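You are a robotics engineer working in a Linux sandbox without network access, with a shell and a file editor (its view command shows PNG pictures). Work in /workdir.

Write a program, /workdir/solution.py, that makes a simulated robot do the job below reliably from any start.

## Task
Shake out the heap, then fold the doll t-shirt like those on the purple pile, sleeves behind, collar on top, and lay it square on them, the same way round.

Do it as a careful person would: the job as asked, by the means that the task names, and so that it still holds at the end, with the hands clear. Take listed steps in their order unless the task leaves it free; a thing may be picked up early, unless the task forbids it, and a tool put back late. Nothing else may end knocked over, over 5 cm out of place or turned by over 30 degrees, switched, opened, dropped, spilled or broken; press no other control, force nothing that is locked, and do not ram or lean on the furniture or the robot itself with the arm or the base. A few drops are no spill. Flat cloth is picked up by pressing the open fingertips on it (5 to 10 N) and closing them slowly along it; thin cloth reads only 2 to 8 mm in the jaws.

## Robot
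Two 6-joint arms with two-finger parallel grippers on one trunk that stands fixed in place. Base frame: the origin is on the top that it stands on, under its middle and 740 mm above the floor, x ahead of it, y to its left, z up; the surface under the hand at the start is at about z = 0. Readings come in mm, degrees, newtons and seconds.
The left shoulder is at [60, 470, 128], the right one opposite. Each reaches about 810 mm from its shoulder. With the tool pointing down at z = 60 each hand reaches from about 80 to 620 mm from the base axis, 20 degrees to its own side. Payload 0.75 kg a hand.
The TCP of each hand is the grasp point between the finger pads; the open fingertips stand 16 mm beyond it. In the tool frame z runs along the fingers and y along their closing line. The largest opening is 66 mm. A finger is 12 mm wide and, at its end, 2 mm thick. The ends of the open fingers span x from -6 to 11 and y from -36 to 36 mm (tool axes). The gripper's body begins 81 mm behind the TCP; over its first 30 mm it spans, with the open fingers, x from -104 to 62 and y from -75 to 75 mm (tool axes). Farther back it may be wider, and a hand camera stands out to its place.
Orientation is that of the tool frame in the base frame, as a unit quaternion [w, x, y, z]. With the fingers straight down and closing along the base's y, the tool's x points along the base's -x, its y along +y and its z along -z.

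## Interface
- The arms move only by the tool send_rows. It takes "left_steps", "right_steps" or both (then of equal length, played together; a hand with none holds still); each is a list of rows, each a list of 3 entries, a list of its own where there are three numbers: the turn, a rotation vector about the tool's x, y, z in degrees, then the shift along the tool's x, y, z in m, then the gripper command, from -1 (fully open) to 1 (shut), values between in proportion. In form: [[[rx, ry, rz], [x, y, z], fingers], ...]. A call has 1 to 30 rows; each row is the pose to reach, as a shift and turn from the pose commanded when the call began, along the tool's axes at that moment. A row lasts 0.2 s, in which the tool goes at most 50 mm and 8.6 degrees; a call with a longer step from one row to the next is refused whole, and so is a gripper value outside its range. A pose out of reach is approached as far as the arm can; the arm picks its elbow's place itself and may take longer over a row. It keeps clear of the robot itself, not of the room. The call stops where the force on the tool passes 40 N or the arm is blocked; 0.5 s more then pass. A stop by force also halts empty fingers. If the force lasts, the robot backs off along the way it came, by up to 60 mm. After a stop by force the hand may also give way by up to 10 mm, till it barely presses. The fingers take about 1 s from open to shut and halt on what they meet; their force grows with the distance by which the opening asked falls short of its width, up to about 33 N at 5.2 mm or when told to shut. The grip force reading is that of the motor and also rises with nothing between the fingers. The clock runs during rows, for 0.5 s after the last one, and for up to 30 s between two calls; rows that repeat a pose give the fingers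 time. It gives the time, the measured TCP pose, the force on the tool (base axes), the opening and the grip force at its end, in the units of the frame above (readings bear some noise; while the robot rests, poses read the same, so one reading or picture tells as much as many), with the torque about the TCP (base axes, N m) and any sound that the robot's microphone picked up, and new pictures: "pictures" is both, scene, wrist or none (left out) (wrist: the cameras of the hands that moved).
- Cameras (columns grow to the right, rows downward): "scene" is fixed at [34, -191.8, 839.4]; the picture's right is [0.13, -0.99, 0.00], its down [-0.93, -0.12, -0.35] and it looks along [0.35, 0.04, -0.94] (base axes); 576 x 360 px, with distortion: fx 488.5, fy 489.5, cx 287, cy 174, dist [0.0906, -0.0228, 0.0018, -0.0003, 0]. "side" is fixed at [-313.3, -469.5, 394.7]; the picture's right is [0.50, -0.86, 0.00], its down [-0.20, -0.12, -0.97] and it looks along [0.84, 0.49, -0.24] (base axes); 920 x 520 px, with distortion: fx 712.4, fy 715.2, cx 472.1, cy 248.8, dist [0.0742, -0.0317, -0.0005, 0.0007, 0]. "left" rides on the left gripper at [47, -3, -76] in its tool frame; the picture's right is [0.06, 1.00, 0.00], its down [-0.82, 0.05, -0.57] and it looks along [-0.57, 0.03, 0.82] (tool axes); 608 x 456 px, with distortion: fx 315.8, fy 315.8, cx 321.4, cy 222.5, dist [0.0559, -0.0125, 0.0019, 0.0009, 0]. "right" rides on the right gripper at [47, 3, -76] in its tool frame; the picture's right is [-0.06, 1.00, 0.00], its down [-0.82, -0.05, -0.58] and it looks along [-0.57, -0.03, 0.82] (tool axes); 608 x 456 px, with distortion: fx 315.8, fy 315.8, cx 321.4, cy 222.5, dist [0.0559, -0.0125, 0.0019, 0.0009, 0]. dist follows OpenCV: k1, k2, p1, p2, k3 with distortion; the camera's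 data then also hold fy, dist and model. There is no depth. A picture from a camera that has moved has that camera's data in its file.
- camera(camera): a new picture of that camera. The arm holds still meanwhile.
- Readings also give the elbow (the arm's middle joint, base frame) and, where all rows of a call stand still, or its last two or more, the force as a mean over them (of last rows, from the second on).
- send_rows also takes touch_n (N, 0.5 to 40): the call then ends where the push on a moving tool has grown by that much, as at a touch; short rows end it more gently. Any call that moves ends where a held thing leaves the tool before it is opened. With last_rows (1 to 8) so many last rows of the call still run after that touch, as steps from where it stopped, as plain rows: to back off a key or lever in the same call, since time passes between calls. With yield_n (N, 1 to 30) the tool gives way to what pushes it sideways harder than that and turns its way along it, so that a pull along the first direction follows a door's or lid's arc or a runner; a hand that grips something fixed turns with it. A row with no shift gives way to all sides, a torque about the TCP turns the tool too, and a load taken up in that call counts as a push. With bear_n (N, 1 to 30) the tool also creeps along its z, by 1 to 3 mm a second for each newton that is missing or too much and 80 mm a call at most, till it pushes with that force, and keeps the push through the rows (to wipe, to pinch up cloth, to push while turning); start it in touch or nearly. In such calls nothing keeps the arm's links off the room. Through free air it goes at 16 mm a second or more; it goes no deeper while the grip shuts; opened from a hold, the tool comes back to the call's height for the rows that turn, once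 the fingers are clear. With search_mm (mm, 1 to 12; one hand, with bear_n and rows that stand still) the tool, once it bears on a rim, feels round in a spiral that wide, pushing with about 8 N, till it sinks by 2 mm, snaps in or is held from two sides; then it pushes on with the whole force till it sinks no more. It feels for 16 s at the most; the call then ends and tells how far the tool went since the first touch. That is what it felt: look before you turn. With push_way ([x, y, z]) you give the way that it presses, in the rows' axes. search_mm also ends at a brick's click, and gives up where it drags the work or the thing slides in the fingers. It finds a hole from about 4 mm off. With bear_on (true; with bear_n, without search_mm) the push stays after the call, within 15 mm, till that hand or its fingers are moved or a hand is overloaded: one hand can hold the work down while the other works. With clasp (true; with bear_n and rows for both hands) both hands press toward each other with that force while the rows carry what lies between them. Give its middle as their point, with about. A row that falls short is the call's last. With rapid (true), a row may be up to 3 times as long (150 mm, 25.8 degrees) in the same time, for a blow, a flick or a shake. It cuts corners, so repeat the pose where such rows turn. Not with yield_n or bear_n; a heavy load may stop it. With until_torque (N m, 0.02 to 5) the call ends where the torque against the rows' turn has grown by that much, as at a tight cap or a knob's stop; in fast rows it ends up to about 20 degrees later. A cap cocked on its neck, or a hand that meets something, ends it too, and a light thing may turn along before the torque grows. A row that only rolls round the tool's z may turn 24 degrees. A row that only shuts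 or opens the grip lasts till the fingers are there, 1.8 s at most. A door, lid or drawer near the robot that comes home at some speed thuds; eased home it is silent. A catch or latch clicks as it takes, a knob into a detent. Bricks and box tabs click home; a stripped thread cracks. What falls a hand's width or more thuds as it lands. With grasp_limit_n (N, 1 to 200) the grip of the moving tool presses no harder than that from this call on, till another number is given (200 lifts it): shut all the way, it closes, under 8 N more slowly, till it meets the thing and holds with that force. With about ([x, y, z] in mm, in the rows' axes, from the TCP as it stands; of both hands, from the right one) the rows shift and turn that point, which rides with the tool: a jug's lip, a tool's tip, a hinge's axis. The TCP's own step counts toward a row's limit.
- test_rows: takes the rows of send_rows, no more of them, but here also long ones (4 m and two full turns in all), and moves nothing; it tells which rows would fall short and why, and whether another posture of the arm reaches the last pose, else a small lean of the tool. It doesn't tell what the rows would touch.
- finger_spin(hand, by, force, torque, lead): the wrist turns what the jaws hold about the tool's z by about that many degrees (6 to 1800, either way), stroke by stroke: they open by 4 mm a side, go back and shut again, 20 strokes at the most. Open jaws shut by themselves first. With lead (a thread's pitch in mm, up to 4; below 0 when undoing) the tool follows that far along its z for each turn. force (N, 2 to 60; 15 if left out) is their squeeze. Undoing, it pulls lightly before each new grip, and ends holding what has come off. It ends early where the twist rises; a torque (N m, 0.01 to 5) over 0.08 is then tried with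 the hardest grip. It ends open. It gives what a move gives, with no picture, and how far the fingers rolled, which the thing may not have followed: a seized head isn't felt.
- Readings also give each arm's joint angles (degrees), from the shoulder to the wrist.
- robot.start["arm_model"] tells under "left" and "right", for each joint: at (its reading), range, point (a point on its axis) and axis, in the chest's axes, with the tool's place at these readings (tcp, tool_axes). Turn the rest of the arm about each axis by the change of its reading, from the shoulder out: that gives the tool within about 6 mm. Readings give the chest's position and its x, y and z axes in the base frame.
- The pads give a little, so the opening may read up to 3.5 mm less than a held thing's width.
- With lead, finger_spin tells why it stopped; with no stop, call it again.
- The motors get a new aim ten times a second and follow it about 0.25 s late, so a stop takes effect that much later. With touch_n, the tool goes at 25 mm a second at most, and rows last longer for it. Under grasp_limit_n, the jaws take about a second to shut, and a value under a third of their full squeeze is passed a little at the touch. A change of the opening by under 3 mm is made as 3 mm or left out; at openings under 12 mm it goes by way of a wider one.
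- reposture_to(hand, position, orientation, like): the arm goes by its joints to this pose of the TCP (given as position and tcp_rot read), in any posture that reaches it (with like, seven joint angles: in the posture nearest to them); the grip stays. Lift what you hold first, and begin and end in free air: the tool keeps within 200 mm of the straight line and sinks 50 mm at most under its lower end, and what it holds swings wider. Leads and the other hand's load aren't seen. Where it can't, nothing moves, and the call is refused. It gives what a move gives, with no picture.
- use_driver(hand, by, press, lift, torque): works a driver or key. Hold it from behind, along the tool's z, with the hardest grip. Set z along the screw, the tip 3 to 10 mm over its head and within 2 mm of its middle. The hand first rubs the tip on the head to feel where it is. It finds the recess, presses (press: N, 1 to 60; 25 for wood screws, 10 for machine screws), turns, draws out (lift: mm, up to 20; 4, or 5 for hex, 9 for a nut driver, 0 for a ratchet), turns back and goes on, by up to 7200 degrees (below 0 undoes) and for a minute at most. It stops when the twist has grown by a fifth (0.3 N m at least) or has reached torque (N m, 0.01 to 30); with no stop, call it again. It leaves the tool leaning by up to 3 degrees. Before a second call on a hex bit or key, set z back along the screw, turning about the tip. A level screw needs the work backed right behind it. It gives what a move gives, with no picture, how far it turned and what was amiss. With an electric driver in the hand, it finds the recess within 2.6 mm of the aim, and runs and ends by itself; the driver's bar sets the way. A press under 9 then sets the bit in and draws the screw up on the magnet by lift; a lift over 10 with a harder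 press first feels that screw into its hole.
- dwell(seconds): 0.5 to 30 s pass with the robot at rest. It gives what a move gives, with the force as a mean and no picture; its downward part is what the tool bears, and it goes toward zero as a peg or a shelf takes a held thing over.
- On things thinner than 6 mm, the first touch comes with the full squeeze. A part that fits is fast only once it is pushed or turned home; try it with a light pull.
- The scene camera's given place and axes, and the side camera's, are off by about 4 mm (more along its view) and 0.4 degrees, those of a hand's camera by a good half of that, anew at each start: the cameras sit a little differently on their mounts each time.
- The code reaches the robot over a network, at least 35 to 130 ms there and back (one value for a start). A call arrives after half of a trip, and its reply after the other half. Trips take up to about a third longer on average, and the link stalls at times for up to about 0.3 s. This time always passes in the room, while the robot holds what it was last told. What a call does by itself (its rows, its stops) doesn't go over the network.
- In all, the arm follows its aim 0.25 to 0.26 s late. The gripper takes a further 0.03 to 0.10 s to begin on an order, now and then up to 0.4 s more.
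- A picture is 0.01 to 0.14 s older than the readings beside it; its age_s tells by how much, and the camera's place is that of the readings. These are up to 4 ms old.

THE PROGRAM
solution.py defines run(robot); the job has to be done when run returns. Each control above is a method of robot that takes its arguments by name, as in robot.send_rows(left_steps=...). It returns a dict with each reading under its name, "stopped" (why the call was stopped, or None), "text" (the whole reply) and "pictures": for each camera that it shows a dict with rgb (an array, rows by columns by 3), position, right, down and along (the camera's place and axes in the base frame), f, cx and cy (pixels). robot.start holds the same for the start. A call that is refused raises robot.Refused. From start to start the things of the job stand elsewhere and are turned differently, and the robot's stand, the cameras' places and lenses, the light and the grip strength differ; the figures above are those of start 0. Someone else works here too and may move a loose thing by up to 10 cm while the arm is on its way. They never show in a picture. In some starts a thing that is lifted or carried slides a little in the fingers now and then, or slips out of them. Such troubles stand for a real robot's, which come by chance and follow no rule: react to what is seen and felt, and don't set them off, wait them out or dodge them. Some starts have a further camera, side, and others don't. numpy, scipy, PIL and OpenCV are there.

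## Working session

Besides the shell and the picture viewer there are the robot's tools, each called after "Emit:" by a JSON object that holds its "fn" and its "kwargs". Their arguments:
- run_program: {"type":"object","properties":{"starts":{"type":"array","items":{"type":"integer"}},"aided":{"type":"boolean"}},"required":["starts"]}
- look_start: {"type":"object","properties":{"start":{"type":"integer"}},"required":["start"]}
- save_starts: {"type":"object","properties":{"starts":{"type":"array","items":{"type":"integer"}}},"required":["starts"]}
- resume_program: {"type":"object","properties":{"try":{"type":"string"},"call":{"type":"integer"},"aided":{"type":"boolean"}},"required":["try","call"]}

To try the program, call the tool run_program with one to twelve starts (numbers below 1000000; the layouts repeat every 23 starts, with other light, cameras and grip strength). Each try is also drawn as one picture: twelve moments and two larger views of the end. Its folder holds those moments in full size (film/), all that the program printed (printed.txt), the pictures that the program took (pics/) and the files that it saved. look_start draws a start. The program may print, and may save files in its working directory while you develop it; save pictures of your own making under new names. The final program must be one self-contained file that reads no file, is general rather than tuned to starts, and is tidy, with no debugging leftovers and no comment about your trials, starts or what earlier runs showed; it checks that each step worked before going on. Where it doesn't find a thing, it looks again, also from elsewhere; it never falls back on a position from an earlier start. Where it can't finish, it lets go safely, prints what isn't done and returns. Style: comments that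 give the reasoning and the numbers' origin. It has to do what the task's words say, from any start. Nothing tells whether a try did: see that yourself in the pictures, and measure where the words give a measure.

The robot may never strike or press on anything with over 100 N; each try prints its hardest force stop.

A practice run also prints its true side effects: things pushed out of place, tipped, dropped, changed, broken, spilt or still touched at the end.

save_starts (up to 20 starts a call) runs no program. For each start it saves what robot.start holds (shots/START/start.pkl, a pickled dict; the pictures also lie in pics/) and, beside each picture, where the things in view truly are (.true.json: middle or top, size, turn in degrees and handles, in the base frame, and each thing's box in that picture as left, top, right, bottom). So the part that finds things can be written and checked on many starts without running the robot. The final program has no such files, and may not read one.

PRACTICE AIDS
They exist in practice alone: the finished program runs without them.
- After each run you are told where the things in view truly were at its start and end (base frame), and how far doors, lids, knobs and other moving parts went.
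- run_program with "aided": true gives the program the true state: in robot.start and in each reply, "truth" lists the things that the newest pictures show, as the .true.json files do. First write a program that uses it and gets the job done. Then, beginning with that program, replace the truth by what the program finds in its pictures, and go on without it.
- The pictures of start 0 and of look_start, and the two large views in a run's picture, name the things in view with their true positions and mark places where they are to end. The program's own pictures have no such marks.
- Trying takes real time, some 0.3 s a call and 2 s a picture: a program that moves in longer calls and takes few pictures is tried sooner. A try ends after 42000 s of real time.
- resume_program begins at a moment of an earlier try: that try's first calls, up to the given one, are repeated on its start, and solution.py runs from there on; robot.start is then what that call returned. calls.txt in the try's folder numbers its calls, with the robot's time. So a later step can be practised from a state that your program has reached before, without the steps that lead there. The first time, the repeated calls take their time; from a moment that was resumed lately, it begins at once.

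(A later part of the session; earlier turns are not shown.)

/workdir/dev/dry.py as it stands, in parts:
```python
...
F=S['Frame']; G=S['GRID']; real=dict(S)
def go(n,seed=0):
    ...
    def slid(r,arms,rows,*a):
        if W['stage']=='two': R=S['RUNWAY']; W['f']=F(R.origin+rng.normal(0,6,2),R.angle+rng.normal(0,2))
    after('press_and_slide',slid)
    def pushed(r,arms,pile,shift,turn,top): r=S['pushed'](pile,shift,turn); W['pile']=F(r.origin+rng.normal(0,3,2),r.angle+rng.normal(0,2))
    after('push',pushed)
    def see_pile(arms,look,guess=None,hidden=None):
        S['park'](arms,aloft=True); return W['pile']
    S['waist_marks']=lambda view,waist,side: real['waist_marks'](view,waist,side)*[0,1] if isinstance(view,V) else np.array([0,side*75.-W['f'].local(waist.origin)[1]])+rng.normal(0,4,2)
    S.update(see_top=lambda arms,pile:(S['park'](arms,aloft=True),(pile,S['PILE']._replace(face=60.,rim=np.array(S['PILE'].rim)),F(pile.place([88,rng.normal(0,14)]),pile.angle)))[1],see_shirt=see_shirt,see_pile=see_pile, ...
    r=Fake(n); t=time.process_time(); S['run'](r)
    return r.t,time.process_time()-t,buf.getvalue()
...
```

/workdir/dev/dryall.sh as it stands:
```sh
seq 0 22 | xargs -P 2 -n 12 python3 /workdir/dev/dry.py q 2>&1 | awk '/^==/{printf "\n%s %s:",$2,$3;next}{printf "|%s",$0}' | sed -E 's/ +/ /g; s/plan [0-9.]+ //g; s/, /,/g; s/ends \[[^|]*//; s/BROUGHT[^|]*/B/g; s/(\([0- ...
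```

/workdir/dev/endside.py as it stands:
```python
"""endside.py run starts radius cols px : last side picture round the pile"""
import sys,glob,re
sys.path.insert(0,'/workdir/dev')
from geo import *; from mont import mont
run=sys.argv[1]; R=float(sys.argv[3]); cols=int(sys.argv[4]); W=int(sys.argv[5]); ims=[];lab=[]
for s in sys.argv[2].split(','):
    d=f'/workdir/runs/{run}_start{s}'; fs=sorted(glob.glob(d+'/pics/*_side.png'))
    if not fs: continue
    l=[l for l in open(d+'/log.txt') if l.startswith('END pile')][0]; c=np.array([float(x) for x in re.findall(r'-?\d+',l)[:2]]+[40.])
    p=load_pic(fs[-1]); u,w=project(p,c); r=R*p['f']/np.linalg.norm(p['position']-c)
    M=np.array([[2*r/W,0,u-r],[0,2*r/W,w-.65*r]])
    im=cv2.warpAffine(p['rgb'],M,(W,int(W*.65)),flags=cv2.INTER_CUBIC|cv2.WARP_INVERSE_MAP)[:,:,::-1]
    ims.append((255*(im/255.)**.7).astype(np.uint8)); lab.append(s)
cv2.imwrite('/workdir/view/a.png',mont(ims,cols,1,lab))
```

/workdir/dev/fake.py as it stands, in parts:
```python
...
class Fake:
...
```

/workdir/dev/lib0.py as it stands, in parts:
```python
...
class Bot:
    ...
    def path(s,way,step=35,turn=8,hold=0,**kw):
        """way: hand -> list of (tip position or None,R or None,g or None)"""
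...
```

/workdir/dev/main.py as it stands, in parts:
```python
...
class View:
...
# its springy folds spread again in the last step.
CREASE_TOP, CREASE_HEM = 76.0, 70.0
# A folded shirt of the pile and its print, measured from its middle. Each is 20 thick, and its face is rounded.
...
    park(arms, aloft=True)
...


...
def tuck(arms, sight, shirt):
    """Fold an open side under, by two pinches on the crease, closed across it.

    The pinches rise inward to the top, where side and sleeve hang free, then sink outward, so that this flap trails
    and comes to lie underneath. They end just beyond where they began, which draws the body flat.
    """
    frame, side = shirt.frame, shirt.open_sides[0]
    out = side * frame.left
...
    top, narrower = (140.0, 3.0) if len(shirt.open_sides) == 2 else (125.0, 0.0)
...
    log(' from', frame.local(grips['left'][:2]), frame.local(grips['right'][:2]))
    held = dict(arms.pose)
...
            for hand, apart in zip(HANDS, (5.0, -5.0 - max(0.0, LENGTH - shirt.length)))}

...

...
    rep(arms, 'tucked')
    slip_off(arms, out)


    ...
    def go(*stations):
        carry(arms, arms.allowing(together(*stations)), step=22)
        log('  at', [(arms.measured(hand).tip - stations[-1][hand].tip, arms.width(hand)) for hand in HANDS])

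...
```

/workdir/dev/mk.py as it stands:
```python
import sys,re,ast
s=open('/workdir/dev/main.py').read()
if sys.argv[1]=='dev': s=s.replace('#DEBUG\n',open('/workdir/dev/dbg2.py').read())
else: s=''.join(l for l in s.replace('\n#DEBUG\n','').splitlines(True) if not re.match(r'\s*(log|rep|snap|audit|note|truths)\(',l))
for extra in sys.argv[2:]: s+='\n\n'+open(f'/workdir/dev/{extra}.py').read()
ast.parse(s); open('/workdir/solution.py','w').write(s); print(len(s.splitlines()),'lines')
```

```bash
    """The loose shirt: the largest purple thing beside the pile. A hand looks at spots that the scene camera misses."""
    park(arms)
    hidden = footprint(pile, 20.0)
    view = View(arms.picture('scene'), height, hidden=hidden)
    truths(arms, 'LOOK')
    for spot in spots:
        if sample(depth_map(view.inside), spot) < 10.0:
            hand = 'left' if spot[1] > -60.0 else 'right'
''','''def see_shirt(arms, pile, spots=None):
    """The loose shirt: the largest purple thing beside the pile.

    The nearer hand looks at those of the spots that the scene camera misses. If none are given, they are points on
    the shirt's outline or, if it does not show at all, the outskirts of the area that the hands reach.
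    """
    park(arms)
    height, hidden = 5.0, footprint(pile, 20.0)  # the edge of the spread shirt is about that high
    view = View(arms.picture('scene'), height, hidden=hidden)
    truths(arms, 'LOOK')
    if spots is None:
        found = purple_things(view)
        spots = outline(found[0])[::20] if found else np.array(OUTSKIRTS)
    for spot in spots:
        if sample(depth_map(view.inside), spot) < 10.0:
            hand = 'left' if spot[1] > -60.0 else 'right'
''')
R('''Sight = namedtuple('Sight', 'view mask')
''','''# Places for a hand to look at when something is not found. The right hand's three cover its reach between them.
OUTSKIRTS = [(250.0, 200.0), (450.0, 120.0), (620.0, -80.0), (600.0, -380.0), (330.0, -520.0)]
LOOKOUTS = [(350.0, -440.0), (350.0, -280.0), (520.0, -420.0)]

Sight = namedtuple('Sight', 'view mask')
''')
R('''    hem, hem_misfit = fit_near([(sight.mask, sight.view.known, skirt)], Frame(collar.origin - length * guess.ahead, guess.angle), 56.0, 18.0)
''','''    hem = Frame(collar.origin, guess.angle).moved(-length)
    hem, hem_misfit = fit_near([(sight.mask, sight.view.known, skirt)], hem, 56.0, 18.0)
''')
R('''    return sight, Shirt(Frame(collar.origin, heading(axis)), float(np.linalg.norm(axis)), open_sides, max(collar_misfit, hem_misfit))
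''','''    frame = Frame(collar.origin, heading(axis))
    return sight, Shirt(frame, float(np.linalg.norm(axis)), open_sides, max(collar_misfit, hem_misfit))
''')
R('''    open_sides = [side for side in (-1, 1) if (side * edge[edge[:, 0] > -170.0, 1]).max(initial=0.0) > HALF_WIDTH]
''','''    upper = edge[edge[:, 0] > -170.0, 1]  # the sleeves end 146 from the collar
    open_sides = [side for side in (-1, 1) if (side * upper).max(initial=0.0) > HALF_WIDTH]
''')
R('''    for mark in blobs(view.orange, 1200.0):  # a quarter of a print
        near = view.cloth & (np.linalg.norm(GRID - GRID[mark].mean(0), axis=-1) < 190.0)
        if (view.purple & near).sum() > mark.sum():
            known = view.wood | near
            yield fit_edges([(top_face(view, near), known, look.rim), (mark, known, look.mark)], GRID[near].mean(0), 63.0,
                            np.arange(0.0, 360.0, 6.0))


def see_pile(arms, look, guess=None, hidden=NOTHING):
    """The pile by the scene camera or, where that shows too little of it, by the right hand's: first from over the
    guess, then from over three spots that cover the arm's reach between them."""
    park(arms, aloft=True)
    for spot in [None] + ([guess.origin] if guess else []) + [(350.0, -440.0), (350.0, -280.0), (520.0, -420.0)]:
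        view = View(arms.picture('scene') if spot is None else overlook(arms, 'right', np.array(spot)), look.face, hidden=hidden)
''','''    for mark in prints(view.orange):
        near = view.cloth & (np.linalg.norm(GRID - GRID[mark].mean(0), axis=-1) < 190.0)  # the far corners are at 160
        if (view.purple & near).sum() > mark.sum():
            known = view.wood | near
            yield fit_edges([(top_face(view, near), known, look.rim), (mark, known, look.mark)],
                            GRID[near].mean(0), 63.0, np.arange(0.0, 360.0, 6.0))


def pile_views(arms, height, guess, hidden):
    """One view after another: the scene camera's, then the right hand's of the guess and of the lookouts."""
    park(arms, aloft=True)
    yield View(arms.picture('scene'), height, hidden=hidden)
    for spot in ([guess.origin] if guess else []) + LOOKOUTS:
        yield View(overlook(arms, 'right', np.array(spot)), height, hidden=hidden)


def see_pile(arms, look, guess=None, hidden=NOTHING):
    """The pile's frame, from the first view that shows two thirds of it and fits its look."""
    for view in pile_views(arms, look.face, guess, hidden):
''')
R('''    cloth = pile.local(GRID[top_face(view, np.any([NOTHING] + blobs(view.cloth, 300.0), axis=0))])
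''','''    cloth = pile.local(GRID[top_face(view, cleaned(view.cloth, 300.0))])
''')
R('''def cells_of(mask, least):
    """The places of the cells in the mask's parts of at least this area."""
    return GRID[np.any([NOTHING] + blobs(mask, least), axis=0)]
''','''def cleaned(mask, least):
    """The mask without holes and without parts under this area."""
    return np.any([NOTHING] + blobs(mask, least), axis=0)
''')
R('''    """The pile with the new shirt on it: its frame, the look by which it is followed from now on, and the top collar."""
    park(arms, aloft=True)
    view = View(arms.picture('scene'), STACK_FACE, hidden=~footprint(pile, 90.0))
    things, marks = purple_things(view), blobs(view.orange, 1200.0)
    if not things or not marks:
        raise Halt('the folded shirt is not to be seen')
    pile, lines = pile.moved(np.clip(fold_end(view, pile) + 95.0, -60.0, 15.0)), []  # the folds show 95 behind the middle
''','''    """The pile with the new shirt on it: its frame, the look by which it is followed from now on, and the top collar.

    The collar is None where it does not show as it should.
    """
    for view in pile_views(arms, STACK_FACE, pile, ~footprint(pile, 90.0)):
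        things, marks = purple_things(view), prints(view.orange)
        if things and marks:
            break
    else:
        raise Halt('the folded shirt is not to be seen')
    pile = pile.moved(np.clip(fold_end(view, pile) + 95.0, -60.0, 15.0))  # the round folds show 95 behind the middle
    lines = []
''')
R('''        collar, misfit = fit_near([(things[0], view.known, COLLAR), (marks[0], view.known, np.array(CHEST) - [beyond, 0.0])],
                                  pile.moved(90.0), 42.0, 18.0)
''','''        parts = [(things[0], view.known, COLLAR), (marks[0], view.known, np.array(CHEST) - [beyond, 0.0])]
        collar, misfit = fit_near(parts, pile.moved(90.0), 42.0, 18.0)
''')

# ---- pinching
R('''# The jaws read 0 when empty, 1.4 on a fold of one ply, 3 to 5 on one of front and back, and 6 to 8 with a flap as well.
''','''# The jaws read 0 when empty, 1.4 on a fold of one ply, and 3 to 8 on one of front and back, with or without a flap.
''')
R('''    facing, and with the fingers' whole way on the cloth, even if they land 5 mm off."""
''','''    facing, and with the fingers' whole way on the cloth, even if they land 5 mm off. Costs are in mm from the spot."""
''')
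R('''        for side in (-11.0, 0.0, 11.0):
''','''        for side in (-11.0, 0.0, 11.0):  # half a finger's width and those 5 mm
''')
R('''            excess = strain(hand, pose.raised(3.0))  # up to 30 is eased by a lean of 8 degrees, which a pinch just bears
            if abs(twist) < 148 and abs(wrist_angles(hand, pose)[1]) < 155 and room(hand, pose) > 10 and excess < 30:
                options.append(Grasp(pose, spot, cost.min() + 0.03 * abs(twist) + 0.004 * (tilt - 5.0) ** 2 + excess))
''','''            excess = strain(hand, pose.raised(3.0))  # 30 is eased by a lean of 8 degrees, which a pinch just bears
            within_stops = abs(twist) < 148 and abs(wrist_angles(hand, pose)[1]) < 155  # of the wrist's roll
            if within_stops and room(hand, pose) > 10 and excess < 30:
                awkward = 0.03 * abs(twist) + 0.004 * (tilt - 5.0) ** 2 + excess
                options.append(Grasp(pose, spot, cost.min() + awkward))
''')
R('''def choose(options, gap=40.0):
''','''def choose(options, gap=40.0):
    """The best pair of grasps that leaves this gap between the arms."""
''')
R('''    """Bring the open fingertips onto the cloth at their aims, and give them time to build up 7 N."""
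''','''    """Bring the open fingertips onto the cloth at their aims, allowing for the lag, and let the press build up."""
''')
R('''        arms.press({hand: [arms.pose[hand]] * 9}, 7.0)
''','''        arms.press({hand: [arms.pose[hand]] * 9}, PRESS)
''')
R('''    """Open the fingers while they still press, which spreads out what they had gathered, and set them down at new aims."""
''','''    """Open the fingers while they still press, which spreads out what they gathered, and set them down at new aims."""
''')
R('''    arms.move({hand: [opened[hand], opened[hand].shifted(back[hand], 30.0), aim.shifted(back[hand], 26.0)] for hand, aim in aims.items()})
''','''    arms.move({hand: [opened[hand], opened[hand].shifted(back[hand], 30.0), aim.shifted(back[hand], 26.0)]
               for hand, aim in aims.items()})
''')
R('''    arms.move({hand: [grasp.pose.raised(95.0), grasp.pose.raised(35.0 + height)] for hand, grasp in grasps.items()})
''','''    arms.move({hand: [grasp.pose.raised(95.0), grasp.pose.raised(35.0 + height)] for hand, grasp in grasps.items()})
''')
R('''            offset, match = offset_between(sight.view, View(arms.picture(hand), sight.view.height), pose.tip, 60.0, 24.0)
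''','''            close_up = View(arms.picture(hand), sight.view.height)
            offset, match = offset_between(sight.view, close_up, pose.tip, 60.0, 24.0)
''')
R('''            if match < 0.6:
''','''            if match < 0.6:  # that is, the views differ in over a fifth of their cells
''')
R('''    """Pinch, and again, wider and nudged, where a hand holds too little. Returns where on the map the held cloth lay,
    with the height that the hand read there. A hand that slides as it closes takes the cloth along."""
''','''    """Pinch, and again, wider and nudged, where a hand holds too little.

    Returns where on the map the held cloth lay, with the height that the hand read there. That is taken before the
    pinch, as a hand that slides while it closes takes the cloth along.
    """
''')
R('''def carry(arms, ways, **options):
''','''def carry(arms, ways, **options):
    """Move, and check that the hands still hold the cloth."""
''')
R('''def together(*stations):
''','''def together(*stations):
    """The hands' ways through stations that each hold a pose for both."""
''')
R('''    arms.move({hand: [opened[hand], opened[hand].shifted(5.0 * away, 2.0), opened[hand].shifted(17.0 * away, 45.0)]
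''','''    arms.move({hand: [opened[hand], opened[hand].shifted(5.0 * away, 2.0), opened[hand].shifted(17.0 * away, 45.0)]
''')
R('''    """After a failed step: lower whatever is still held to the pile's height, let go of it and draw the hands clear."""
''','''    """After a failed step: lower whatever is still held to the pile's height, let go and draw the hands clear."""
''')
R('''        arms.attempt({hand: [pose.but(tip=at(pose.tip, min(pose.tip[2], 60.0)))] for hand, pose in holding.items()}, step=30)
''','''        lowered = {hand: [pose.but(tip=at(pose.tip, min(pose.tip[2], STACK_FACE)))] for hand, pose in holding.items()}
        arms.attempt(lowered, step=30)
''')
R('''    if not arms.press({hand: [eased(hand, pose) for pose in poses[:1] * 4 + poses + poses[-1:]] for hand, poses in rows.items()}, force):
''','''    # Four rows on the spot let the press build up, and one at the end lets the arm catch up.
    rows = {hand: [eased(hand, pose) for pose in poses[:1] * 4 + poses + poses[-1:]] for hand, poses in rows.items()}
    if not arms.press(rows, force):
''')

# ---- shaking
R('''    spans = np.abs((edge[:, None] - edge) @ SPREAD.left) if again else np.linalg.norm(edge[:, None] - edge, axis=-1)
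''','''    chords = edge[:, None] - edge
    spans = np.abs(chords @ SPREAD.left) if again else np.linalg.norm(chords, axis=-1)
''')
R('''    take(arms, sight, {hand: grasp_options(hand, sight.mask, end, closings, radial(hand, end), 42.0) for hand, end in zip(HANDS, ends)})
''','''    take(arms, sight, {hand: grasp_options(hand, sight.mask, end, closings, radial(hand, end), 42.0)
                       for hand, end in zip(HANDS, ends)})
''')
R('''    left, right = (arms.pose[hand] for hand in HANDS)
    top = abreast((320, -45), 380, SPAN)
    carry(arms, {'right': [right.raised(70.0), abreast((360, -45), 250, 125)['right'], abreast((330, -45), 380, 125)['right'], top['right']],
                 'left': [left.raised(22.0), abreast((330, -45), 25, 70)['left'], abreast((330, -45), 115, 75)['left'], top['left']]})
    high = {hand: eased(hand, pose.raised(40.0)) for hand, pose in arms.pose.items()}
    carry(arms, together(high))
    carry(arms, {hand: [pose.raised(z) for z in (-100.0, -100.0, 0.0, 0.0) * 2 + (-40.0,)] for hand, pose in high.items()},
          step=140, rapid=True, rest=2)
''','''    rises = {'right': (70.0, [(360, 250, 125), (330, 380, 125), (320, 380, SPAN)]),
             'left': (22.0, [(330, 25, 70), (330, 115, 75), (320, 380, SPAN)])}
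    carry(arms, {hand: [arms.pose[hand].raised(first)] + [abreast((x, -45), z, half)[hand] for x, z, half in then]
                 for hand, (first, then) in rises.items()})
    # Two quick strokes of 100 mm shake it. Rapid rows cut corners, so each turning point is given twice.
    high = {hand: eased(hand, pose.raised(40.0)) for hand, pose in arms.pose.items()}
    strokes = (-100.0, -100.0, 0.0, 0.0) * 2 + (-40.0,)
    carry(arms, together(high))
    carry(arms, {hand: [pose.raised(z) for z in strokes] for hand, pose in high.items()}, step=140, rapid=True, rest=2)
''')
R('''    # The hem touches down first and trails. The hands overshoot and come back, so that the yoke, which hangs over the
    # line between the cuffs, lands flat; the slack that this leaves is a pleat across the chest.
''','''    # The hem touches down first and trails. The hands overshoot and come back, so that the yoke, which hangs over the
    # line between the cuffs, lands flat; the slack that this leaves is a pleat across the chest.
''')
R('''    """One hand holds the collar down while the other wipes the hem away by the missing length and 24 mm for slip."""
    frame = shirt.frame
''','''    """One hand holds the collar down while the other wipes the hem away by the missing length and 24 mm for slip.

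    Both press some 30 mm within the cloth, and their bodies lean apart, out of each other's way.
    """
    frame = shirt.frame
''')
R('''    holder = Pose(at(frame.place([-28.0, 0.0]), 10.0), frame.angle - 180.0, -31.0 * frame.ahead, 62.0)
''','''    holder = Pose(at(frame.place([-28.0, 0.0]), 10.0), frame.angle - 180.0, -31.0 * frame.ahead, 62.0)
''')
R('''    pulls = np.arange(0.0, LENGTH - shirt.length + 30.0, 12.0)
    press_and_slide(arms, {'left': [holder] * len(pulls), 'right': [wiper.shifted(-pull * frame.ahead) for pull in pulls]})
''','''    wipe = [wiper.shifted(-pull * frame.ahead) for pull in np.arange(0.0, LENGTH - shirt.length + 30.0, 12.0)]
    press_and_slide(arms, {'left': [holder] * len(wipe), 'right': wipe})
''')

# ---- tucks
R('''    # The sleeves reach 128 beyond the creases. The second lift stays that low, so that the first fold stays down.
    top = 140.0 if len(shirt.open_sides) == 2 else 125.0
    spots = {'left': (-42.0, side * CREASE_TOP), 'right': (18.0 - shirt.length, side * CREASE_HEM)}
    grips = take(arms, sight, {hand: grasp_options(hand, sight.mask, frame.place(spots[hand]), [frame.angle + 90.0], facing, 40.0)
                               for hand, facing in zip(HANDS, (frame.angle - 180.0, frame.angle))})
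''','''    # The sleeves reach 128 beyond the creases. The second lift stays that low, so that the first fold stays down. It
    # still unrolls that fold by a few mm at the shoulder, which is therefore laid that much narrower.
    top, narrower = (140.0, FIRST_NARROWER) if len(shirt.open_sides) == 2 else (125.0, 0.0)
    spots = frame.place([(-42.0, side * (CREASE_TOP - narrower)), (18.0 - shirt.length, side * CREASE_HEM)])
    grips = take(arms, sight, {hand: grasp_options(hand, sight.mask, spot, [frame.angle + 90.0], facing, 40.0)
                               for hand, spot, facing in zip(HANDS, spots, (frame.angle - 180.0, frame.angle))})
''')
R('''    held = dict(arms.pose)

    def station(outward, z, roll):  # the hands draw apart to keep the crease taut, and roll over with the fold
        return {hand: held[hand].but(tip=at(grips[hand][:2] + arms.offset[hand] + apart * frame.ahead + outward * out, z),
                                     lean=held[hand].lean - roll * out)
                for hand, apart in zip(HANDS, (5.0, -5.0 - max(0.0, LENGTH - shirt.length)))}

    carry(arms, together(station(-30, 40, 0), station(-0.9 * top, 0.85 * top, 10), station(-top - 10, top, 25)), step=25)
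    carry(arms, together(station(-0.8 * top, 0.85 * top, 30), station(-40, 58, 40), station(-8, 26, 45), station(8, 17, 45)), step=20)
''','''    held = dict(arms.pose)
    # The hands draw 10 mm apart to keep the crease taut, and by what the shirt lacks of its length.
    taut = {hand: grips[hand][:2] + arms.offset[hand] + apart * frame.ahead
            for hand, apart in zip(HANDS, (5.0, -5.0 - max(0.0, LENGTH - shirt.length)))}

    def way(*stations):  # each tells how far out, how high, and how far the hands have rolled over with the fold
        return {hand: [pose.but(tip=at(taut[hand] + outward * out, z), lean=pose.lean - roll * out)
                       for outward, z, roll in stations] for hand, pose in held.items()}

    carry(arms, way((-30, 40, 0), (-0.9 * top, 0.85 * top, 10), (-top - 10, top, 25)), step=25)
    carry(arms, way((-0.8 * top, 0.85 * top, 30), (-40, 58, 40), (-8, 26, 45), (8, 17, 45)), step=20)
''')
R('''    # The hands draw 14 mm apart on the way, which keeps the strip straight.
    press_and_slide(arms, {hand: [Pose(at(frame.place([ahead + part * apart, 0.0]), z), frame.angle + turn, NIL, 30.0) for part, frame in frames.items()]
                           for hand, ahead, apart, z, turn in (('left', -62.0, 7.0, 18.0, -90.0), ('right', -280.0, -7.0, 12.0, 90.0))})
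''','''
    def way(ahead, apart, z, turn):
        return [Pose(at(frame.place([ahead + part * apart, 0.0]), z), frame.angle + turn, NIL, 30.0)
                for part, frame in frames.items()]

    # The hands press 60 mm from the ends, where the flaps lie under them, and draw 14 mm apart to keep it straight.
    press_and_slide(arms, {'left': way(-62.0, 7.0, 18.0, -90.0), 'right': way(-280.0, -7.0, 12.0, 90.0)})
''')
R('''            elif len(shirt.open_sides) == 2 and shirt.length < LENGTH - 16.0:
''','''            elif len(shirt.open_sides) == 2 and shirt.length < LENGTH - 16.0:  # more than ripples take up
''')
R('''            elif not blobs(sight.view.orange & sight.mask, 1200.0):
''','''            elif not prints(sight.view.orange & sight.mask):
''')

# ---- pushing
R('''PUSH_HEIGHT = 7.0  # under the middle of the lowest shirt
''','''PUSH_HEIGHT = 7.0  # under the middle of the lowest shirt
''')
R('''def push_price(shift, turn):
    """Bends, and sideways drift, which is not followed, count extra."""
''','''def push_price(shift, turn):
    """In mm of way. Bends count extra, and so does sideways drift, which the pile does not follow."""
''')
R('''    return np.where(np.abs(bend) < 1.01, PUSH_PRICES[side_of(shift)] + own.real + 60.0 * bend ** 2 + 1.5 * own.imag ** 2, np.inf)
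''','''    price = PUSH_PRICES[side_of(shift)] + own.real + 60.0 * bend ** 2 + 1.5 * own.imag ** 2
    return np.where(np.abs(bend) < 1.01, price, np.inf)
''')
R('''    fingers = spots[0] - np.exp(1j * angles[0]) * PUSH_WAYS[side] * (PUSH_EDGES[side] + 35.0 + np.array([[-40j], [40j]]))
    squeeze = (np.minimum(rim[[0, -1]].min(0), 18.0) - rim.min(0), 8.0 - rim[-1], 12.0 - space(fingers).min(0),
               200.0 - np.abs(fingers.mean(0) - complex(*SHOULDER['right'][:2])))
    return 30.0 * np.maximum(squeeze, 0.0).sum(0) + 0.05 * np.maximum(0.0, SIDE_WALL + 100.0 - fingers.imag.mean(0)) ** 2
''','''    way = np.exp(1j * angles[0]) * PUSH_WAYS[side]
    fingers = spots[0] - way * (PUSH_EDGES[side] + 35.0 + np.array([[-40j], [40j]]))  # where they come down
    squeezes = (np.minimum(rim[[0, -1]].min(0), 18.0) - rim.min(0),  # the pile on its way
                8.0 - rim[-1],  # and at its end
                12.0 - space(fingers).min(0),
                200.0 - np.abs(fingers.mean(0) - complex(*SHOULDER['right'][:2])))  # the hand by its own arm
    by_wall = np.maximum(0.0, SIDE_WALL + 100.0 - fingers.imag.mean(0))
    return 30.0 * np.maximum(squeezes, 0.0).sum(0) + 0.05 * by_wall ** 2
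''')
R('''    side, length, bend = (a.ravel() for a in np.meshgrid(range(4), np.geomspace(25.0, 320.0, 16), np.linspace(-1.0, 1.0, 9)))
''','''    choices = np.meshgrid(range(4), np.geomspace(25.0, 320.0, 16), np.linspace(-1.0, 1.0, 9))
    side, length, bend = (a.ravel() for a in choices)
''')
R('''    lasts = np.append(push_price(shift, turn) + hindrance(free, *swept(*end, -shift, -turn), shift, turn), np.where((misses ** 2).sum(0) < 0.4, 300.0 * (misses ** 2).sum(0), np.inf))
''','''    squares = (misses ** 2).sum(0)
    lasts = np.append(push_price(shift, turn) + hindrance(free, *swept(*end, -shift, -turn), shift, turn),
                      np.where(squares < 0.4, 300.0 * squares, np.inf))
''')
R('''    i, j = np.unravel_index(np.argsort(prices, axis=None)[:6000], prices.shape)
''','''    i, j = np.unravel_index(np.argsort(prices, axis=None)[:6000], prices.shape)  # worth checking for room
''')
R('''    """The right hand at a side of the pile. The fingers' faces stand upright, so that they meet all its shirts and wedge
    under none; by the wall the hand has to lean over the pile, and then stands farther off."""
''','''    """The right hand at a side of the pile, touching it or this gap away.

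    Tilted by 10 degrees, the fingers' faces stand upright, so that they meet all its shirts and wedge under none. By
    the wall the hand has to lean over the pile instead, and then stands farther off.
    """
''')
R('''        pose = Pose(at(way.place([-back, -OFF_CENTRE * bend]), PUSH_HEIGHT), angle + flip, tilt * way.ahead, WIDEST)
''','''        pose = Pose(at(way.place([-back, -OFF_CENTRE * bend]), PUSH_HEIGHT), angle + flip, tilt * way.ahead, WIDEST)
''')
R('''    """One push on a pile of this height. False where the hand has no room, came down on top of it or was stopped."""
''','''    """One push on a pile of this height. False where the hand has no room, came down on the pile or was stopped."""
''')
R('''    def way(flip):
        return [pusher(frames[0], side, bend, 38.0, flip)] + [pusher(frame, side, bend, 0.0, flip) for frame in frames]
''','''    def way(flip):  # the pile's place is seen within 20 mm, and its shirts lie up to 15 apart
        return [pusher(frames[0], side, bend, 38.0, flip)] + [pusher(each, side, bend, 0.0, flip) for each in frames]
''')
R('''    done = arms.attempt({'right': [first.raised(arms.lag('right')[2] + 2.0)]}, step=20) and arms.measured('right').tip[2] < 20.0
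''','''    done = arms.attempt({'right': [first.raised(arms.lag('right')[2] + 2.0)]}, step=20)
    done = done and arms.measured('right').tip[2] < 20.0  # beside the lowest shirt
''')
R('''    for patience in (1.0, 1.0, 1.0, 1.0, 1.2, 1.4, 1.6, 1.8, 2.0):
''','''    for patience in (1.0, 1.0, 1.0, 1.0, 1.2, 1.4, 1.6, 1.8, 2.0):  # a small miss can take three pushes to mend
''')

# ---- last fold
R('''    """From a place on the waist, how far ahead the print begins and how far left this side's edge is; NaN if unseen."""
    near = (np.abs(frame.local(GRID)) < 125.0).all(-1)
    mark, cloth = (frame.local(GRID[np.any([NOTHING] + blobs(mask & near, 150.0), axis=0)]) for mask in (view.orange, view.cloth))
''','''    """From a place on the waist, how far ahead the print begins and how far left a side's edge is; NaN if unseen."""
    near = (np.abs(frame.local(GRID)) < 125.0).all(-1)
    mark, cloth = (frame.local(GRID[cleaned(mask & near, 150.0)]) for mask in (view.orange, view.cloth))
''')
R('''    """Pinch body and flap near both ends of the last crease. Returns the waist's frame and the pinches' places in it."""
''','''    """Pinch body and flap near both ends of the last crease. Returns the waist's frame and the places held in it."""
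''')
R('''    waist, half = rough.moved(0.0, np.mean(edges)), max(np.ptp(edges) / 2, 68.0)
    # Near the edges the crease stays straight, but much nearer the flaps slip out. The hands are so close together that
    # they lean apart. They then touch with their fingers' outer corners, and gather the cloth 3 mm off their middles.
    spots = {hand: waist.place(sides[hand] * np.array([3.3, half - inset])) for hand, inset in zip(HANDS, (28.0, 22.0))}
    grasps = choose({hand: grasp_options(hand, sight.mask, spots[hand], [waist.angle], waist.angle - 90.0, 52.0, tilts)
                     for hand, tilts in zip(HANDS, (range(30, 46, 5), range(-35, -19, 5)))}, 28.0)
''','''    waist, half = rough.moved(0.0, np.mean(edges)), max(np.ptp(edges) / 2, 68.0)  # less would crowd the hands
    # Near the edges the crease stays straight, but much nearer the flaps slip out. The hands are so close together
    # that they lean apart. They then touch with their fingers' corners, and gather the cloth 3 mm off their middles.
    insets, tilts = {'left': 28.0, 'right': 22.0}, {'left': range(30, 46, 5), 'right': range(-35, -19, 5)}
    spots = {hand: waist.place(sides[hand] * np.array([3.3, half - insets[hand]])) for hand in HANDS}
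    grasps = choose({hand: grasp_options(hand, sight.mask, spot, [waist.angle], waist.angle - 90.0, 52.0, tilts[hand])
                     for hand, spot in spots.items()}, 28.0)
''')
R('''    # A crease that is 10 mm askew turns the hem half by 10 degrees, and a leaning hand is off by up to 20 mm. While its
    # fingertips press, the cloth is known to be level with them, and its camera tells within 3 mm where on it they are.
''','''    # A crease that is 10 mm askew turns the hem half by 10 degrees, and a leaning hand is off by up to 20 mm. While
    # its fingertips press, the cloth is known to be level with them, and its camera tells within 3 mm where they are.
''')
R('''            place = waist_marks(sight.view, waist, side) - waist_marks(View(picture, tip[2]), Frame(tip[:2], waist.angle), side)
''','''            from_tip = waist_marks(View(picture, tip[2]), Frame(tip[:2], waist.angle), side)
            place = waist_marks(sight.view, waist, side) - from_tip
''')
R('''    # 5 mm outward each takes up the cloth's ripples and makes the crease taut. On the cloth a hand should read 6 high.
    return waist, {hand: at(waist.local(grip[:2]) + [0.0, 5.0 * sides[hand]], grip[2] - 6.0) for hand, grip in grips.items()}
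''','''    # 5 mm outward each takes up the ripples and makes the crease taut. On four plies a hand should read 6 high.
    return waist, {hand: at(waist.local(grip[:2]) + [0.0, 5.0 * sides[hand]], grip[2] - 6.0)
                   for hand, grip in grips.items()}
''')
R('''        # The hands come into line with the pile early, so that the cloth has time to follow. They roll back a little,
        # as the mast allows, to lay the pinched ridge down.
''','''        # The hands come into line with the pile by half way, so that the cloth has time to follow. They roll back by
        # at most so much, as the mast allows, to lay the pinched ridge down.
''')
R('''        now = Frame(pile.place([ahead + part * (FOLD_END - ahead) + farther, astray * left]), pile.angle + astray * angle + swing)
''','''        middle = pile.place([ahead + part * (FOLD_END - ahead) + farther, astray * left])
        now = Frame(middle, pile.angle + astray * angle + swing)
''')
R('''            poses[hand] = next((pose for pose in rolled if room(hand, pose) > 16 and strain(hand, pose) == 0), rolled[-1])
''','''            fitting = (option for option in rolled if room(hand, option) > 16 and strain(hand, option) == 0)
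            poses[hand] = next(fitting, rolled[-1])
''')
R('''    # The hands stay low till the hem half has turned over, as its side folds would spring open if it hung free. Then they
    # rise, so that the hem is drawn up over the pile's edge rather than against it.
''','''    # The hands stay low till the hem half has turned over, as its side folds would spring open if it hung free. Then
    # they rise, so that the hem is drawn up over the pile's edge rather than against it. Each leg takes up the lag.
''')
R('''    # The collar shows too. Over the last 20 mm the hands turn the crease so as to bring it to the middle.
''','''    # The collar shows too. Over the last 20 mm the hands turn the crease so as to bring it most of the way to the
    # middle, but by no more than 8 degrees, which leaves the fold square with the pile's within 10 mm.
''')
R('''    # middle, but by no more than 8 degrees, which leaves the fold square with the pile's within 10 mm.
    view''','''    # middle, but by no more than 8 degrees, which keeps the fold's corners within 10 mm of the pile's.
    view''')
R('''    """How far left of the pile's middle the new shirt's shoulders are centred. A shoulder that does not stand out
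    beyond the pile's side cannot be told from it, and is reckoned from the collar. What stands out may also be the hem,
    so the outline counts only as far as the collar bears it out."""
''','''    """How far left of the pile's middle the new shirt's shoulders are centred.

    A shoulder that does not stand out 5 mm beyond the pile's side cannot be told from it, and is reckoned from the
    collar. What stands out may also be the hem, so the outline counts only as far as the collar bears it out.
    """
''')
R('''    """Swing the collar half about the fold by this much at the yoke. Under 4 N its sleeves follow, and the pile stays."""
    pivot = pile.place([FOLD_END, 0.0])
    spot = np.array([85.0 + YOKE - FOLD_END, off - 12.0 * np.sign(off)])
''','''    """Swing the collar half about the fold by this much at the yoke. Under 4 N its sleeves follow; the pile stays."""
    pivot = pile.place([FOLD_END, 0.0])
    spot = np.array([COLLAR_END + YOKE - FOLD_END, off - 12.0 * np.sign(off)])  # on the leading side, to pull it
''')
R('''    press_and_slide(arms, {'right': [Pose(at(frame.place(spot) + arms.offset['right'], STACK_FACE + 2.0), frame.angle, NIL, 60.0)
                                     for frame in frames]}, 4.0)
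''','''    way = [Pose(at(frame.place(spot) + arms.offset['right'], STACK_FACE + 2.0), frame.angle, NIL, 60.0)
           for frame in frames]
    press_and_slide(arms, {'right': way}, 4.0)
''')
R('''YOKE = -52.0  # just under the neckline, from the collar
''','''COLLAR_END = 85.0  # where a folded shirt's collar belongs, from its middle
YOKE = -52.0  # just under the neckline, from the collar
''')
R('''    """Line up the folds, and swing the new shirt till its shoulders lie over the pile's. Returns the last look at it."""
    pile, look, collar = see_top(arms, before)
    slid = pile.miss(before)[0]
    if slid > 18.0:  # the upper shirts have slid on the lowest one
        log('SLID', slid)
        push(arms, Frame(pile.origin + arms.offset['right'], pile.angle), complex(slid + 5.0), 0.0, STACK_FACE + 18.0)
        pile, look, collar = see_top(arms, before)
    for _ in range(2):
        off = overhang(pile, look, collar)
        log('OVER', off)
        if abs(off) < 7.0:
''','''    """Line up the folds, and swing the new shirt till its shoulders lie over the pile's. Returns what see_top does."""
    # The upper shirts may have slid back on the lowest one, whose fold they then hide. A push on the folds to 15 mm
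    # beyond where the pile was seen meets all three.
    pile = see_top(arms, before)[0]
    shift = max(pile.miss(before)[0], 0.0) + 15.0
    log('SLID', shift - 15.0)
    if push(arms, Frame(pile.origin + arms.offset['right'], pile.angle), complex(shift), 0.0, STACK_FACE + 18.0):
        pile = pile.moved(shift)
    pile, look, collar = see_top(arms, pile)
    for _ in range(2):
        off = overhang(pile, look, collar)
        log('OVER', off)
        if abs(off) < 7.0:  # about as well as it can be seen
''')
R('''    """What is seen to be amiss with the laid shirt, by the task's 25 mm and the pile's shirts of 178 by 163."""
''','''    """What is seen to be amiss with the laid shirt, by the 25 mm that the task allows."""
''')
R('''abs(ahead - 84.0) > 25.0''','''abs(ahead - COLLAR_END) > 25.0''')
R('''(np.abs(look.rim) > np.array([89.0, 81.5]) + 25.0).any()''','''(np.abs(look.rim) > FOLDED_HALF + 25.0).any()''')
R('''    """This place of the pile or, if the new shirt's fold would touch the right arm's base there, a little farther out."""
    out = place.origin - SHOULDER['right'][:2]
    return Frame(place.origin + max(0.0, BASE_PLATE + 108.0 - np.linalg.norm(out)) * unit(heading(out)), place.angle)
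''','''    """This place of the pile or, if the new shirt might touch the right arm's base there, one a little farther out."""
    out = place.origin - SHOULDER['right'][:2]
    lack = BASE_PLATE + 108.0 - np.linalg.norm(out)  # the fold lies 95 from the middle, and a push may end 13 off
    return Frame(place.origin + max(0.0, lack) * unit(heading(out)), place.angle)
''')
i=s.index('def run(robot):')
s=s[:i]+'''def stack(arms, sight, shirt, home):
    """Fetch the pile and halve the strip onto it. Returns the pile's place and look, and what is amiss."""
    # The pile's collar end comes to lie 25 behind the hem. The hands make up for the slack as they draw the strip.
    stage = shirt.frame.moved(-shirt.length - 25.0 - FOLDED_HALF[0])
    pile = bring(arms, home, PILE, stage, (22.0, 16.0, 8.0), sight.mask)
    lay_on(arms, sight, shirt, pile)
    pile, look, collar = square_up(arms, pile)
    return pile, look, flaws(pile, look, collar)


def run(robot):
    arms, amiss = Arms(robot), []
    undone = 'the shirt is not folded'
    try:
        pile = see_pile(arms, PILE)
        sight, shirt = make_strip(arms, pile)
        snap(arms)
        home = see_pile(arms, PILE, pile, around(sight.mask))
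        undone = 'the pile is not back in its place'
        try:
            pile, look, amiss = stack(arms, sight, shirt, home)
            taken = NOTHING
        except Halt as why:  # the pile goes back all the same
            log('HALT', why)
            amiss, look, taken = [f'the shirt is not laid on the pile, as {why}'], PILE, sight.mask
            release(arms)
            pile = see_pile(arms, look, hidden=around(taken))
        # This slack leaves all its shirts well within the 50 mm and 30 degrees that they may end off.
        bring(arms, pile, look, clear_of_arm(home), (18.0, 20.0, 10.0), taken)
        park(arms, aloft=True)
        snap(arms, 'scene')
        truths(arms, 'END')
        snap(arms)
    except (Halt, robot.Refused) as why:
        amiss.append(f'{undone}, as {why}')
        log('HALT', why)
        release(arms)
    print('Not done: ' + '; '.join(amiss) if amiss else 'The shirt lies folded on the pile.')
'''
R('''    hidden = depth_map(taken) > -12.0  # seen at the pile's height, things on the table shift by up to 12 mm
''','')
R('''        pile = see_pile(arms, look, aim, hidden)
''','''        pile = see_pile(arms, look, aim, around(taken))
''')
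R('''def see_shirt(arms''','''def around(mask):
    """The cells that a thing on the table may cover in a view at the pile's height, where it shifts by up to 12 mm."""
    return depth_map(mask) > -12.0


def see_shirt(arms''')
s=s.replace('FIRST_NARROWER','3.0')
open('/workdir/dev/main.py','w').write(s)
EOF
python3 dev/edit42.py && python3 dev/mk.py final && awk 'length>120{print NR": "length": "$0}' solution.py; python3 dev/mk.py dev; cat dev/fake.py | head -60
```

```text
1277 lines
1365 lines
"""Kinematic dry run with synthetic pictures: checks code paths, reach and clearances."""
import sys,pickle,os,time,numpy as np,cv2
from scipy.spatial.transform import Rotation as Rot
os.chdir('/tmp'); src=open('/workdir/solution.py').read(); S={}; exec(compile(src,'solution.py','exec'),S)
class Fake:
    class Refused(Exception): pass
    def __init__(s,n):
        s.start=pickle.load(open(f'/workdir/shots/{n}/start.pkl','rb')); s.r={k:v for k,v in s.start.items() if k!='truth'}; s.t=0; s.c={h:np.array(s.r[h+'_position']) for h in ('left','right')}
    def send_rows(s,**k):
        for h in ('left','right'):
            rows=k.get(h+'_steps')
            if not rows: continue
            assert len(rows)<=30
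            w,x,y,z=s.r[h+'_tcp_rot']; R=Rot.from_quat([x,y,z,w]); p=s.c[h]; lp,lR=p,R; m=3 if k.get('rapid') else 1
            for rv,d,g in rows:
                q=p+R.apply(np.array(d)*1000); Q=R*Rot.from_rotvec(np.radians(rv))
                assert np.linalg.norm(q-lp)<=50*m and np.degrees((lR.inv()*Q).magnitude())<=8.6*m,(h,np.linalg.norm(q-lp),np.degrees((lR.inv()*Q).magnitude()))
                lp,lR=q,Q
            tz=(lp+16*lR.apply([0,0,1]))[2]
            if 'bear_n' in k: w=R.apply(k['push_way']); lp=lp-w*(tz+5)/w[2]; tz=-5
            s.c[h]=lp; lp=lp+[0,0,max(0,2-tz)]
            x,y,z,w=lR.as_quat(); s.r[h+'_position']=lp.tolist(); s.r[h+'_tcp_rot']=[w,x,y,z]; s.r[h+'_grip_width']=max(6,33*(1-g)); n=len(rows)
        s.t+=.2*n+.6
        return dict(s.r,stopped=None,text='',time=s.t)
    def camera(s,camera): return dict(s.r,time=s.t,pictures={camera:s.start['pictures'].get(camera)})
def shape(frame,pts):
    m=np.zeros(S['GRID'].shape[:2],np.uint8); P=(frame.place(pts)-S['ORIGIN'])/S['CELL']
    cv2.fillPoly(m,[P[:,::-1].round().astype(np.int32)],1); return m>0
half=[(-9,18),(0,41),(-33,105),(-75,203),(-146,176),(-135,128),(-338,128)]
FULL=S['mirrored'](half)+half
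```

```bash
cd /workdir && sed -i "s/the shirt is not laid on the pile, as/the shirt is not laid square on the pile, as/" dev/main.py && cat > dev/trace.py <<'E'
"""trace.py out n... : rows sent in the dry run"""
import sys,pickle; sys.path.insert(0,'/workdir/dev')
import dry; from fake import Fake
T={}; real=Fake.send_rows
for n in map(int,sys.argv[2:]):
    T[n]=[]
    def rec(s,**k): T[n].append(k); return real(s,**k)
    Fake.send_rows=rec; dry.go(n)
pickle.dump(T,open(sys.argv[1],'wb'))
E
cat > dev/tracecmp.py <<'E'
import pickle,sys,numpy as np
A,B=(pickle.load(open(f,'rb')) for f in sys.argv[1:3])
flat=lambda k:np.hstack([np.hstack([np.hstack([r[0],np.array(r[1])*1000,r[2]]) for r in k[h]]) if h.endswith('steps') else np.array(k[h],float) for h in sorted(k)])
for n in A:
    d=next((i for i,(a,b) in enumerate(zip(A[n],B[n])) if sorted(a)!=sorted(b) or flat(a).shape!=flat(b).shape or np.abs(flat(a)-flat(b)).max()>1e-6),None)
    print(n,len(A[n]),len(B[n]),'first difference',d)
E
cp dev/main.py dev/main_new.py; cp dev/main_041.py dev/main.py; python3 dev/mk.py dev; python3 dev/trace.py /tmp/a.pkl 0 7 16 >/dev/null
sed 's/76.0, 70.0/76.0, 69.0/; s/(140.0, 3.0)/(140.0, 0.0)/' dev/main_new.py > dev/main.py; python3 dev/mk.py dev; python3 dev/trace.py /tmp/b.pkl 0 7 16; python3 dev/tracecmp.py /tmp/a.pkl /tmp/b.pkl
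cp dev/main_new.py dev/main.py; python3 dev/mk.py dev; python3 dev/dry.py v 7 | tail -32 | cut -c1-150
```

```text
1226 lines
1365 lines
The shirt lies folded on the pile.
The shirt lies folded on the pile.
The shirt lies folded on the pile.
0 116 106 first difference 82
7 100 110 first difference 80
16 99 105 first difference 83
1365 lines
dragged t=182.4 | l [ 162 -207   52] e=[0 0 0] w=6 | r [ 191 -320   52] e=[0 0 0] w=6
 roll [5, 8] ends [([-71,  58]), ([-79, -59])]
SLID 0.0
 down [-0 -0  2]
  e [-0 -0  7] 1.0
   tilt 2.5 flip 0.0
OVER 1.5
  plan 393.9 [(3, 273, 5)]
 down [-0 -0  2]
  e [-0 -0  7] 1.0
  e [-0 -0  2] 1.0
  e [-0 -0  1] 1.0
  e [-0 -0  0] 1.0
   tilt 10.0 flip 180.0
  off [-26  -0   0] with [-21 -13] 0.0
  plan 166.3 [(0, 26, 0)]
 down [-0 -0  2]
  e [-0 -0  7] 1.0
   tilt 10.0 flip 0.0
  off [-24  -5   2] with [-20 -14] -0.1
  plan 185.9 [(0, 23, -1)]
 down [-0 -0  2]
  e [-0 -0  7] 1.0
   tilt 10.0 flip 0.0
  off [-17  -1   3] with [-13  -9] -1.1
  plan 195.0 [(0, 17, 0)]
 down [-0 -0  2]
  e [-0 -0  7] 1.0
   tilt 10.0 flip 0.0
  off [-9 -4 -3] with [-7 -4] -2.8
BROUGHT 1.2 [-8 -9 -0] 244.4
```

```bash
cd /workdir && cmp dev/main.py dev/main_new.py && cp dev/main.py dev/main_042.py && python3 dev/mk.py dev
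sh dev/dryall.sh | cut -c1-200; echo; cat > dev/heapedge.py <<'E'
import sys,glob,pickle; sys.path.insert(0,'/workdir/dev')
from fake import *
R=[]
for d in sorted(glob.glob('/workdir/shots/*')):
    n=int(d.split('/')[-1]); st=pickle.load(open(d+'/start.pkl','rb')); P=S['PILES'][n%23]
    v=S['View'](st['pictures']['scene'],5.,hidden=S['footprint'](S['Frame'](P[:2],P[2]),20.)); f=S['purple_things'](v)
    R.append((S['sample'](S['depth_map'](v.inside),S['outline'](f[0])).min() if f else -999,n))
print(sorted(R)[:8])
E
python3 dev/heapedge.py
```

```text
1365 lines
|Not done: the pile is not back in its place,as the pile could not be pushed into place
12 330:|(1,289,18)|B|roll 7,8 |(3,162,-36)|(3,126,17)|(1,136,0)|(1,69,15)|(3,115,8)|(3,119,-24)|(1,82,-6)|ROOM right 2.1  319 -615 130 99.1  5 -30|ROOM right 2.1  319 -615 70 99.1  5 -30|(1,82,12)|(3,
13 228:|(1,192,28)|(1,152,-32)|B|roll 8,8 |(3,344,-2)|B|The shirt lies folded on the pile.
14 249:|(2,136,20)|(1,239,33)|(1,14,1)|B|roll 8,8 |(3,80,24)|(3,273,-80)|B|The shirt lies folded on the pile.
15 250:|(1,190,27)|B|roll 5,8 |(3,115,-34)|(1,49,7)|(0,25,-1)|(0,25,-1)|(3,129,7)|B|The shirt lies folded on the pile.
16 226:|NEAR 13.8 315 -45 18  462 -138 96|(2,97,29)|(1,211,27)|B|roll 8,8 |(3,192,-57)|(0,111,1)|B|The shirt lies folded on the pile.
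17 282:|(1,159,42)|(1,84,-8)|B|roll 8,8 |(3,162,-36)|(3,78,6)|(1,97,0)|(1,69,15)|(0,29,0)|(3,173,-15)|B|The shirt lies folded on the pile.
18 231:|(2,97,0)|(1,254,20)|B|roll 7,8 |(3,69,5)|(3,211,-20)|B|The shirt lies folded on the pile.
19 225:|(1,214,20)|(1,137,-21)|B|roll 8,8 |(3,347,-7)|B|The shirt lies folded on the pile.
20 226:|(2,97,22)|(1,180,27)|B|NEAR 15.7 469 -27 -5  508 -119 34|NEAR 13.0 469 -27 -5  505 -114 26|NEAR 16.8 469 -27 -5  505 -114 18|NEAR 16.8 469 -27 -5  505 -114 18|roll 7,8 |(3,162,-48)|(0,103,2)|B
21 242:|(2,97,22)|(1,161,22)|B|roll 8,8 |(3,167,-44)|(0,110,2)|B|The shirt lies folded on the pile.
22 269:|(1,247,-1)|B|roll 8,3 |(3,115,-26)|(0,25,-1)|(0,25,0)|(3,131,35)|B|The shirt lies folded on the pile.
0 268:|NEAR 19.7 329 -48 18  472 -150 99|(1,136,-10)|(1,171,14)|B|NEAR 19.1 470 -31 -5  510 -127 34|NEAR 16.3 470 -31 -5  507 -122 26|NEAR 19.9 470 -31 -5  507 -122 18|NEAR 19.9 470 -31 -5  507 -122 1
1 304:|(2,115,17)|(1,268,29)|B|roll 8,8 |(3,136,10)|(3,181,-53)|(1,35,-7)|(1,25,0)|(1,25,-1)|(1,25,0)|(0,91,1)|(3,35,0)|B|Not done: the pile is not back in its place,as the pile could not be pushed in
2 342:|(1,128,-5)|(1,114,24)|B|roll 8,6 |(3,136,-41)|(3,49,11)|(3,67,10)|(1,69,0)|(3,76,0)|(1,82,0)|(3,35,10)|(1,136,41)|(3,206,-52)|HALT the pile could not be pushed into place|The shirt lies folded 
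3 240:|(1,267,17)|B|NEAR 16.6 473 -22 -5  512 -108 18|NEAR 18.8 473 -22 -5  515 -114 25|NEAR 18.7 473 -22 -5  513 -118 34|NEAR 15.9 473 -22 -5  511 -113 26|NEAR 19.5 473 -22 -5  511 -113 18|NEAR 19.5 
4 216:|NEAR 19.3 253 -87 18  396 -195 82|(2,58,-4)|(1,260,49)|B|NEAR 17.9 500 -43 -5  527 -138 26|NEAR 19.6 500 -43 -5  527 -143 34|NEAR 17.1 500 -43 -5  524 -137 26|roll 5,8 |(3,277,-46)|B|The shirt 
5 281:|(1,170,42)|(1,99,-13)|B|NEAR 19.0 455 -24 -5  494 -118 26|NEAR 20.0 455 -24 -5  488 -121 26|roll 9,7 |(3,269,-29)|(1,17,0)|(1,97,0)|(1,49,7)|(3,146,-7)|B|The shirt lies folded on the pile.
6 233:|(2,97,7)|(1,211,39)|B|roll 6,8 |(3,69,10)|(3,200,-58)|B|The shirt lies folded on the pile.
7 245:|(1,136,20)|(1,143,-24)|B|roll 5,8 |(3,273,5)|(0,26,0)|(0,23,-1)|(0,17,0)|B|Not done: the collar is off the middle
8 277:|(2,97,7)|(1,268,37)|B|NEAR 15.1 489 -40 -5  510 -129 18|roll 7,8 |(3,97,0)|(3,208,-50)|(1,14,0)|ROOM right -0.4  322 -568 14 64.2 -1 -2|ROOM right -0.4  322 -568 122 64.2 -1 -2|(0,18,1)|B|The s
9 266:|(1,97,22)|(1,148,-19)|(1,25,-3)|(3,27,-2)|B|roll 8,8 |(3,249,1)|(0,21,3)|(0,20,0)|B|The shirt lies folded on the pile.
10 244:|(2,115,17)|(1,302,33)|B|roll 0,8 |(3,136,10)|(3,238,-59)|(0,16,-2)|B|The shirt lies folded on the pile.
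11 293:|(2,115,17)|(1,246,33)|B|roll 8,1 |(3,96,20)|(3,209,-63)|(1,25,-7)|(1,25,0)|(1,25,-1)|(0,62,2)|(3,47,1)|B

[(np.float32(27.568996), 15), (np.float32(48.75659), 159), (np.float32(71.1814), 25), (np.float32(71.93799), 17), (np.float32(107.45118), 121), (np.float32(132.0), 153), (np.float32(138.20776), 24), (np.float32(145.1814), 119)]
```

```bash
cd /workdir && python3 - <<'E'
s=open('dev/dry.py').read()
a="def pushed(r,arms,pile,shift,turn,top): r=S['pushed'](pile,shift,turn); W['pile']=F(r.origin+rng.normal(0,3,2),r.angle+rng.normal(0,2))"
b="""def pushed(r,arms,pile,shift,turn,top):
        way=S['unit'](pile.angle+np.degrees(np.angle(shift))); p=W['pile']
        r=S['pushed'](F(p.origin+way*((pile.origin-p.origin)@way),pile.angle),shift,turn); W['pile']=F(r.origin+rng.normal(0,3,2),r.angle+rng.normal(0,2))"""
assert a in s; s=s.replace(a,b)
s=s.replace("(S['park'](arms,aloft=True),(pile,S['PILE']","(S['park'](arms,aloft=True),(W['pile'],S['PILE']").replace("rng.normal(0,14)]),pile.angle","rng.normal(0,9)]),pile.angle")
open('dev/dry.py','w').write(s)
E
seq 0 22 | xargs -P 2 -n 12 python3 dev/dry.py q 2>&1 | awk '/^==/{if(n)printf "%s:%s ",s,n; s=$2; n=0} /plan/{n++} /HALT|Not done|ROOM|STRAIN|ROLL/{print "\n"$0} END{print s":"n}' | cut -c1-200; grep -c 'log(' solution.py
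```

```text
12:3 13:3 14:4 15:3 16:4 17:3 18:4 19:3 20:4 21:5 22:3 
Not done: the collar is not at the pile's edge
0:4 1:5 2:4 3:3 4:3 5:3 
Not done: the collar is not at the pile's edge
6:4 7:4 8:4 9:3 
Not done: the collar is not at the pile's edge
10:4 11:5
39
```

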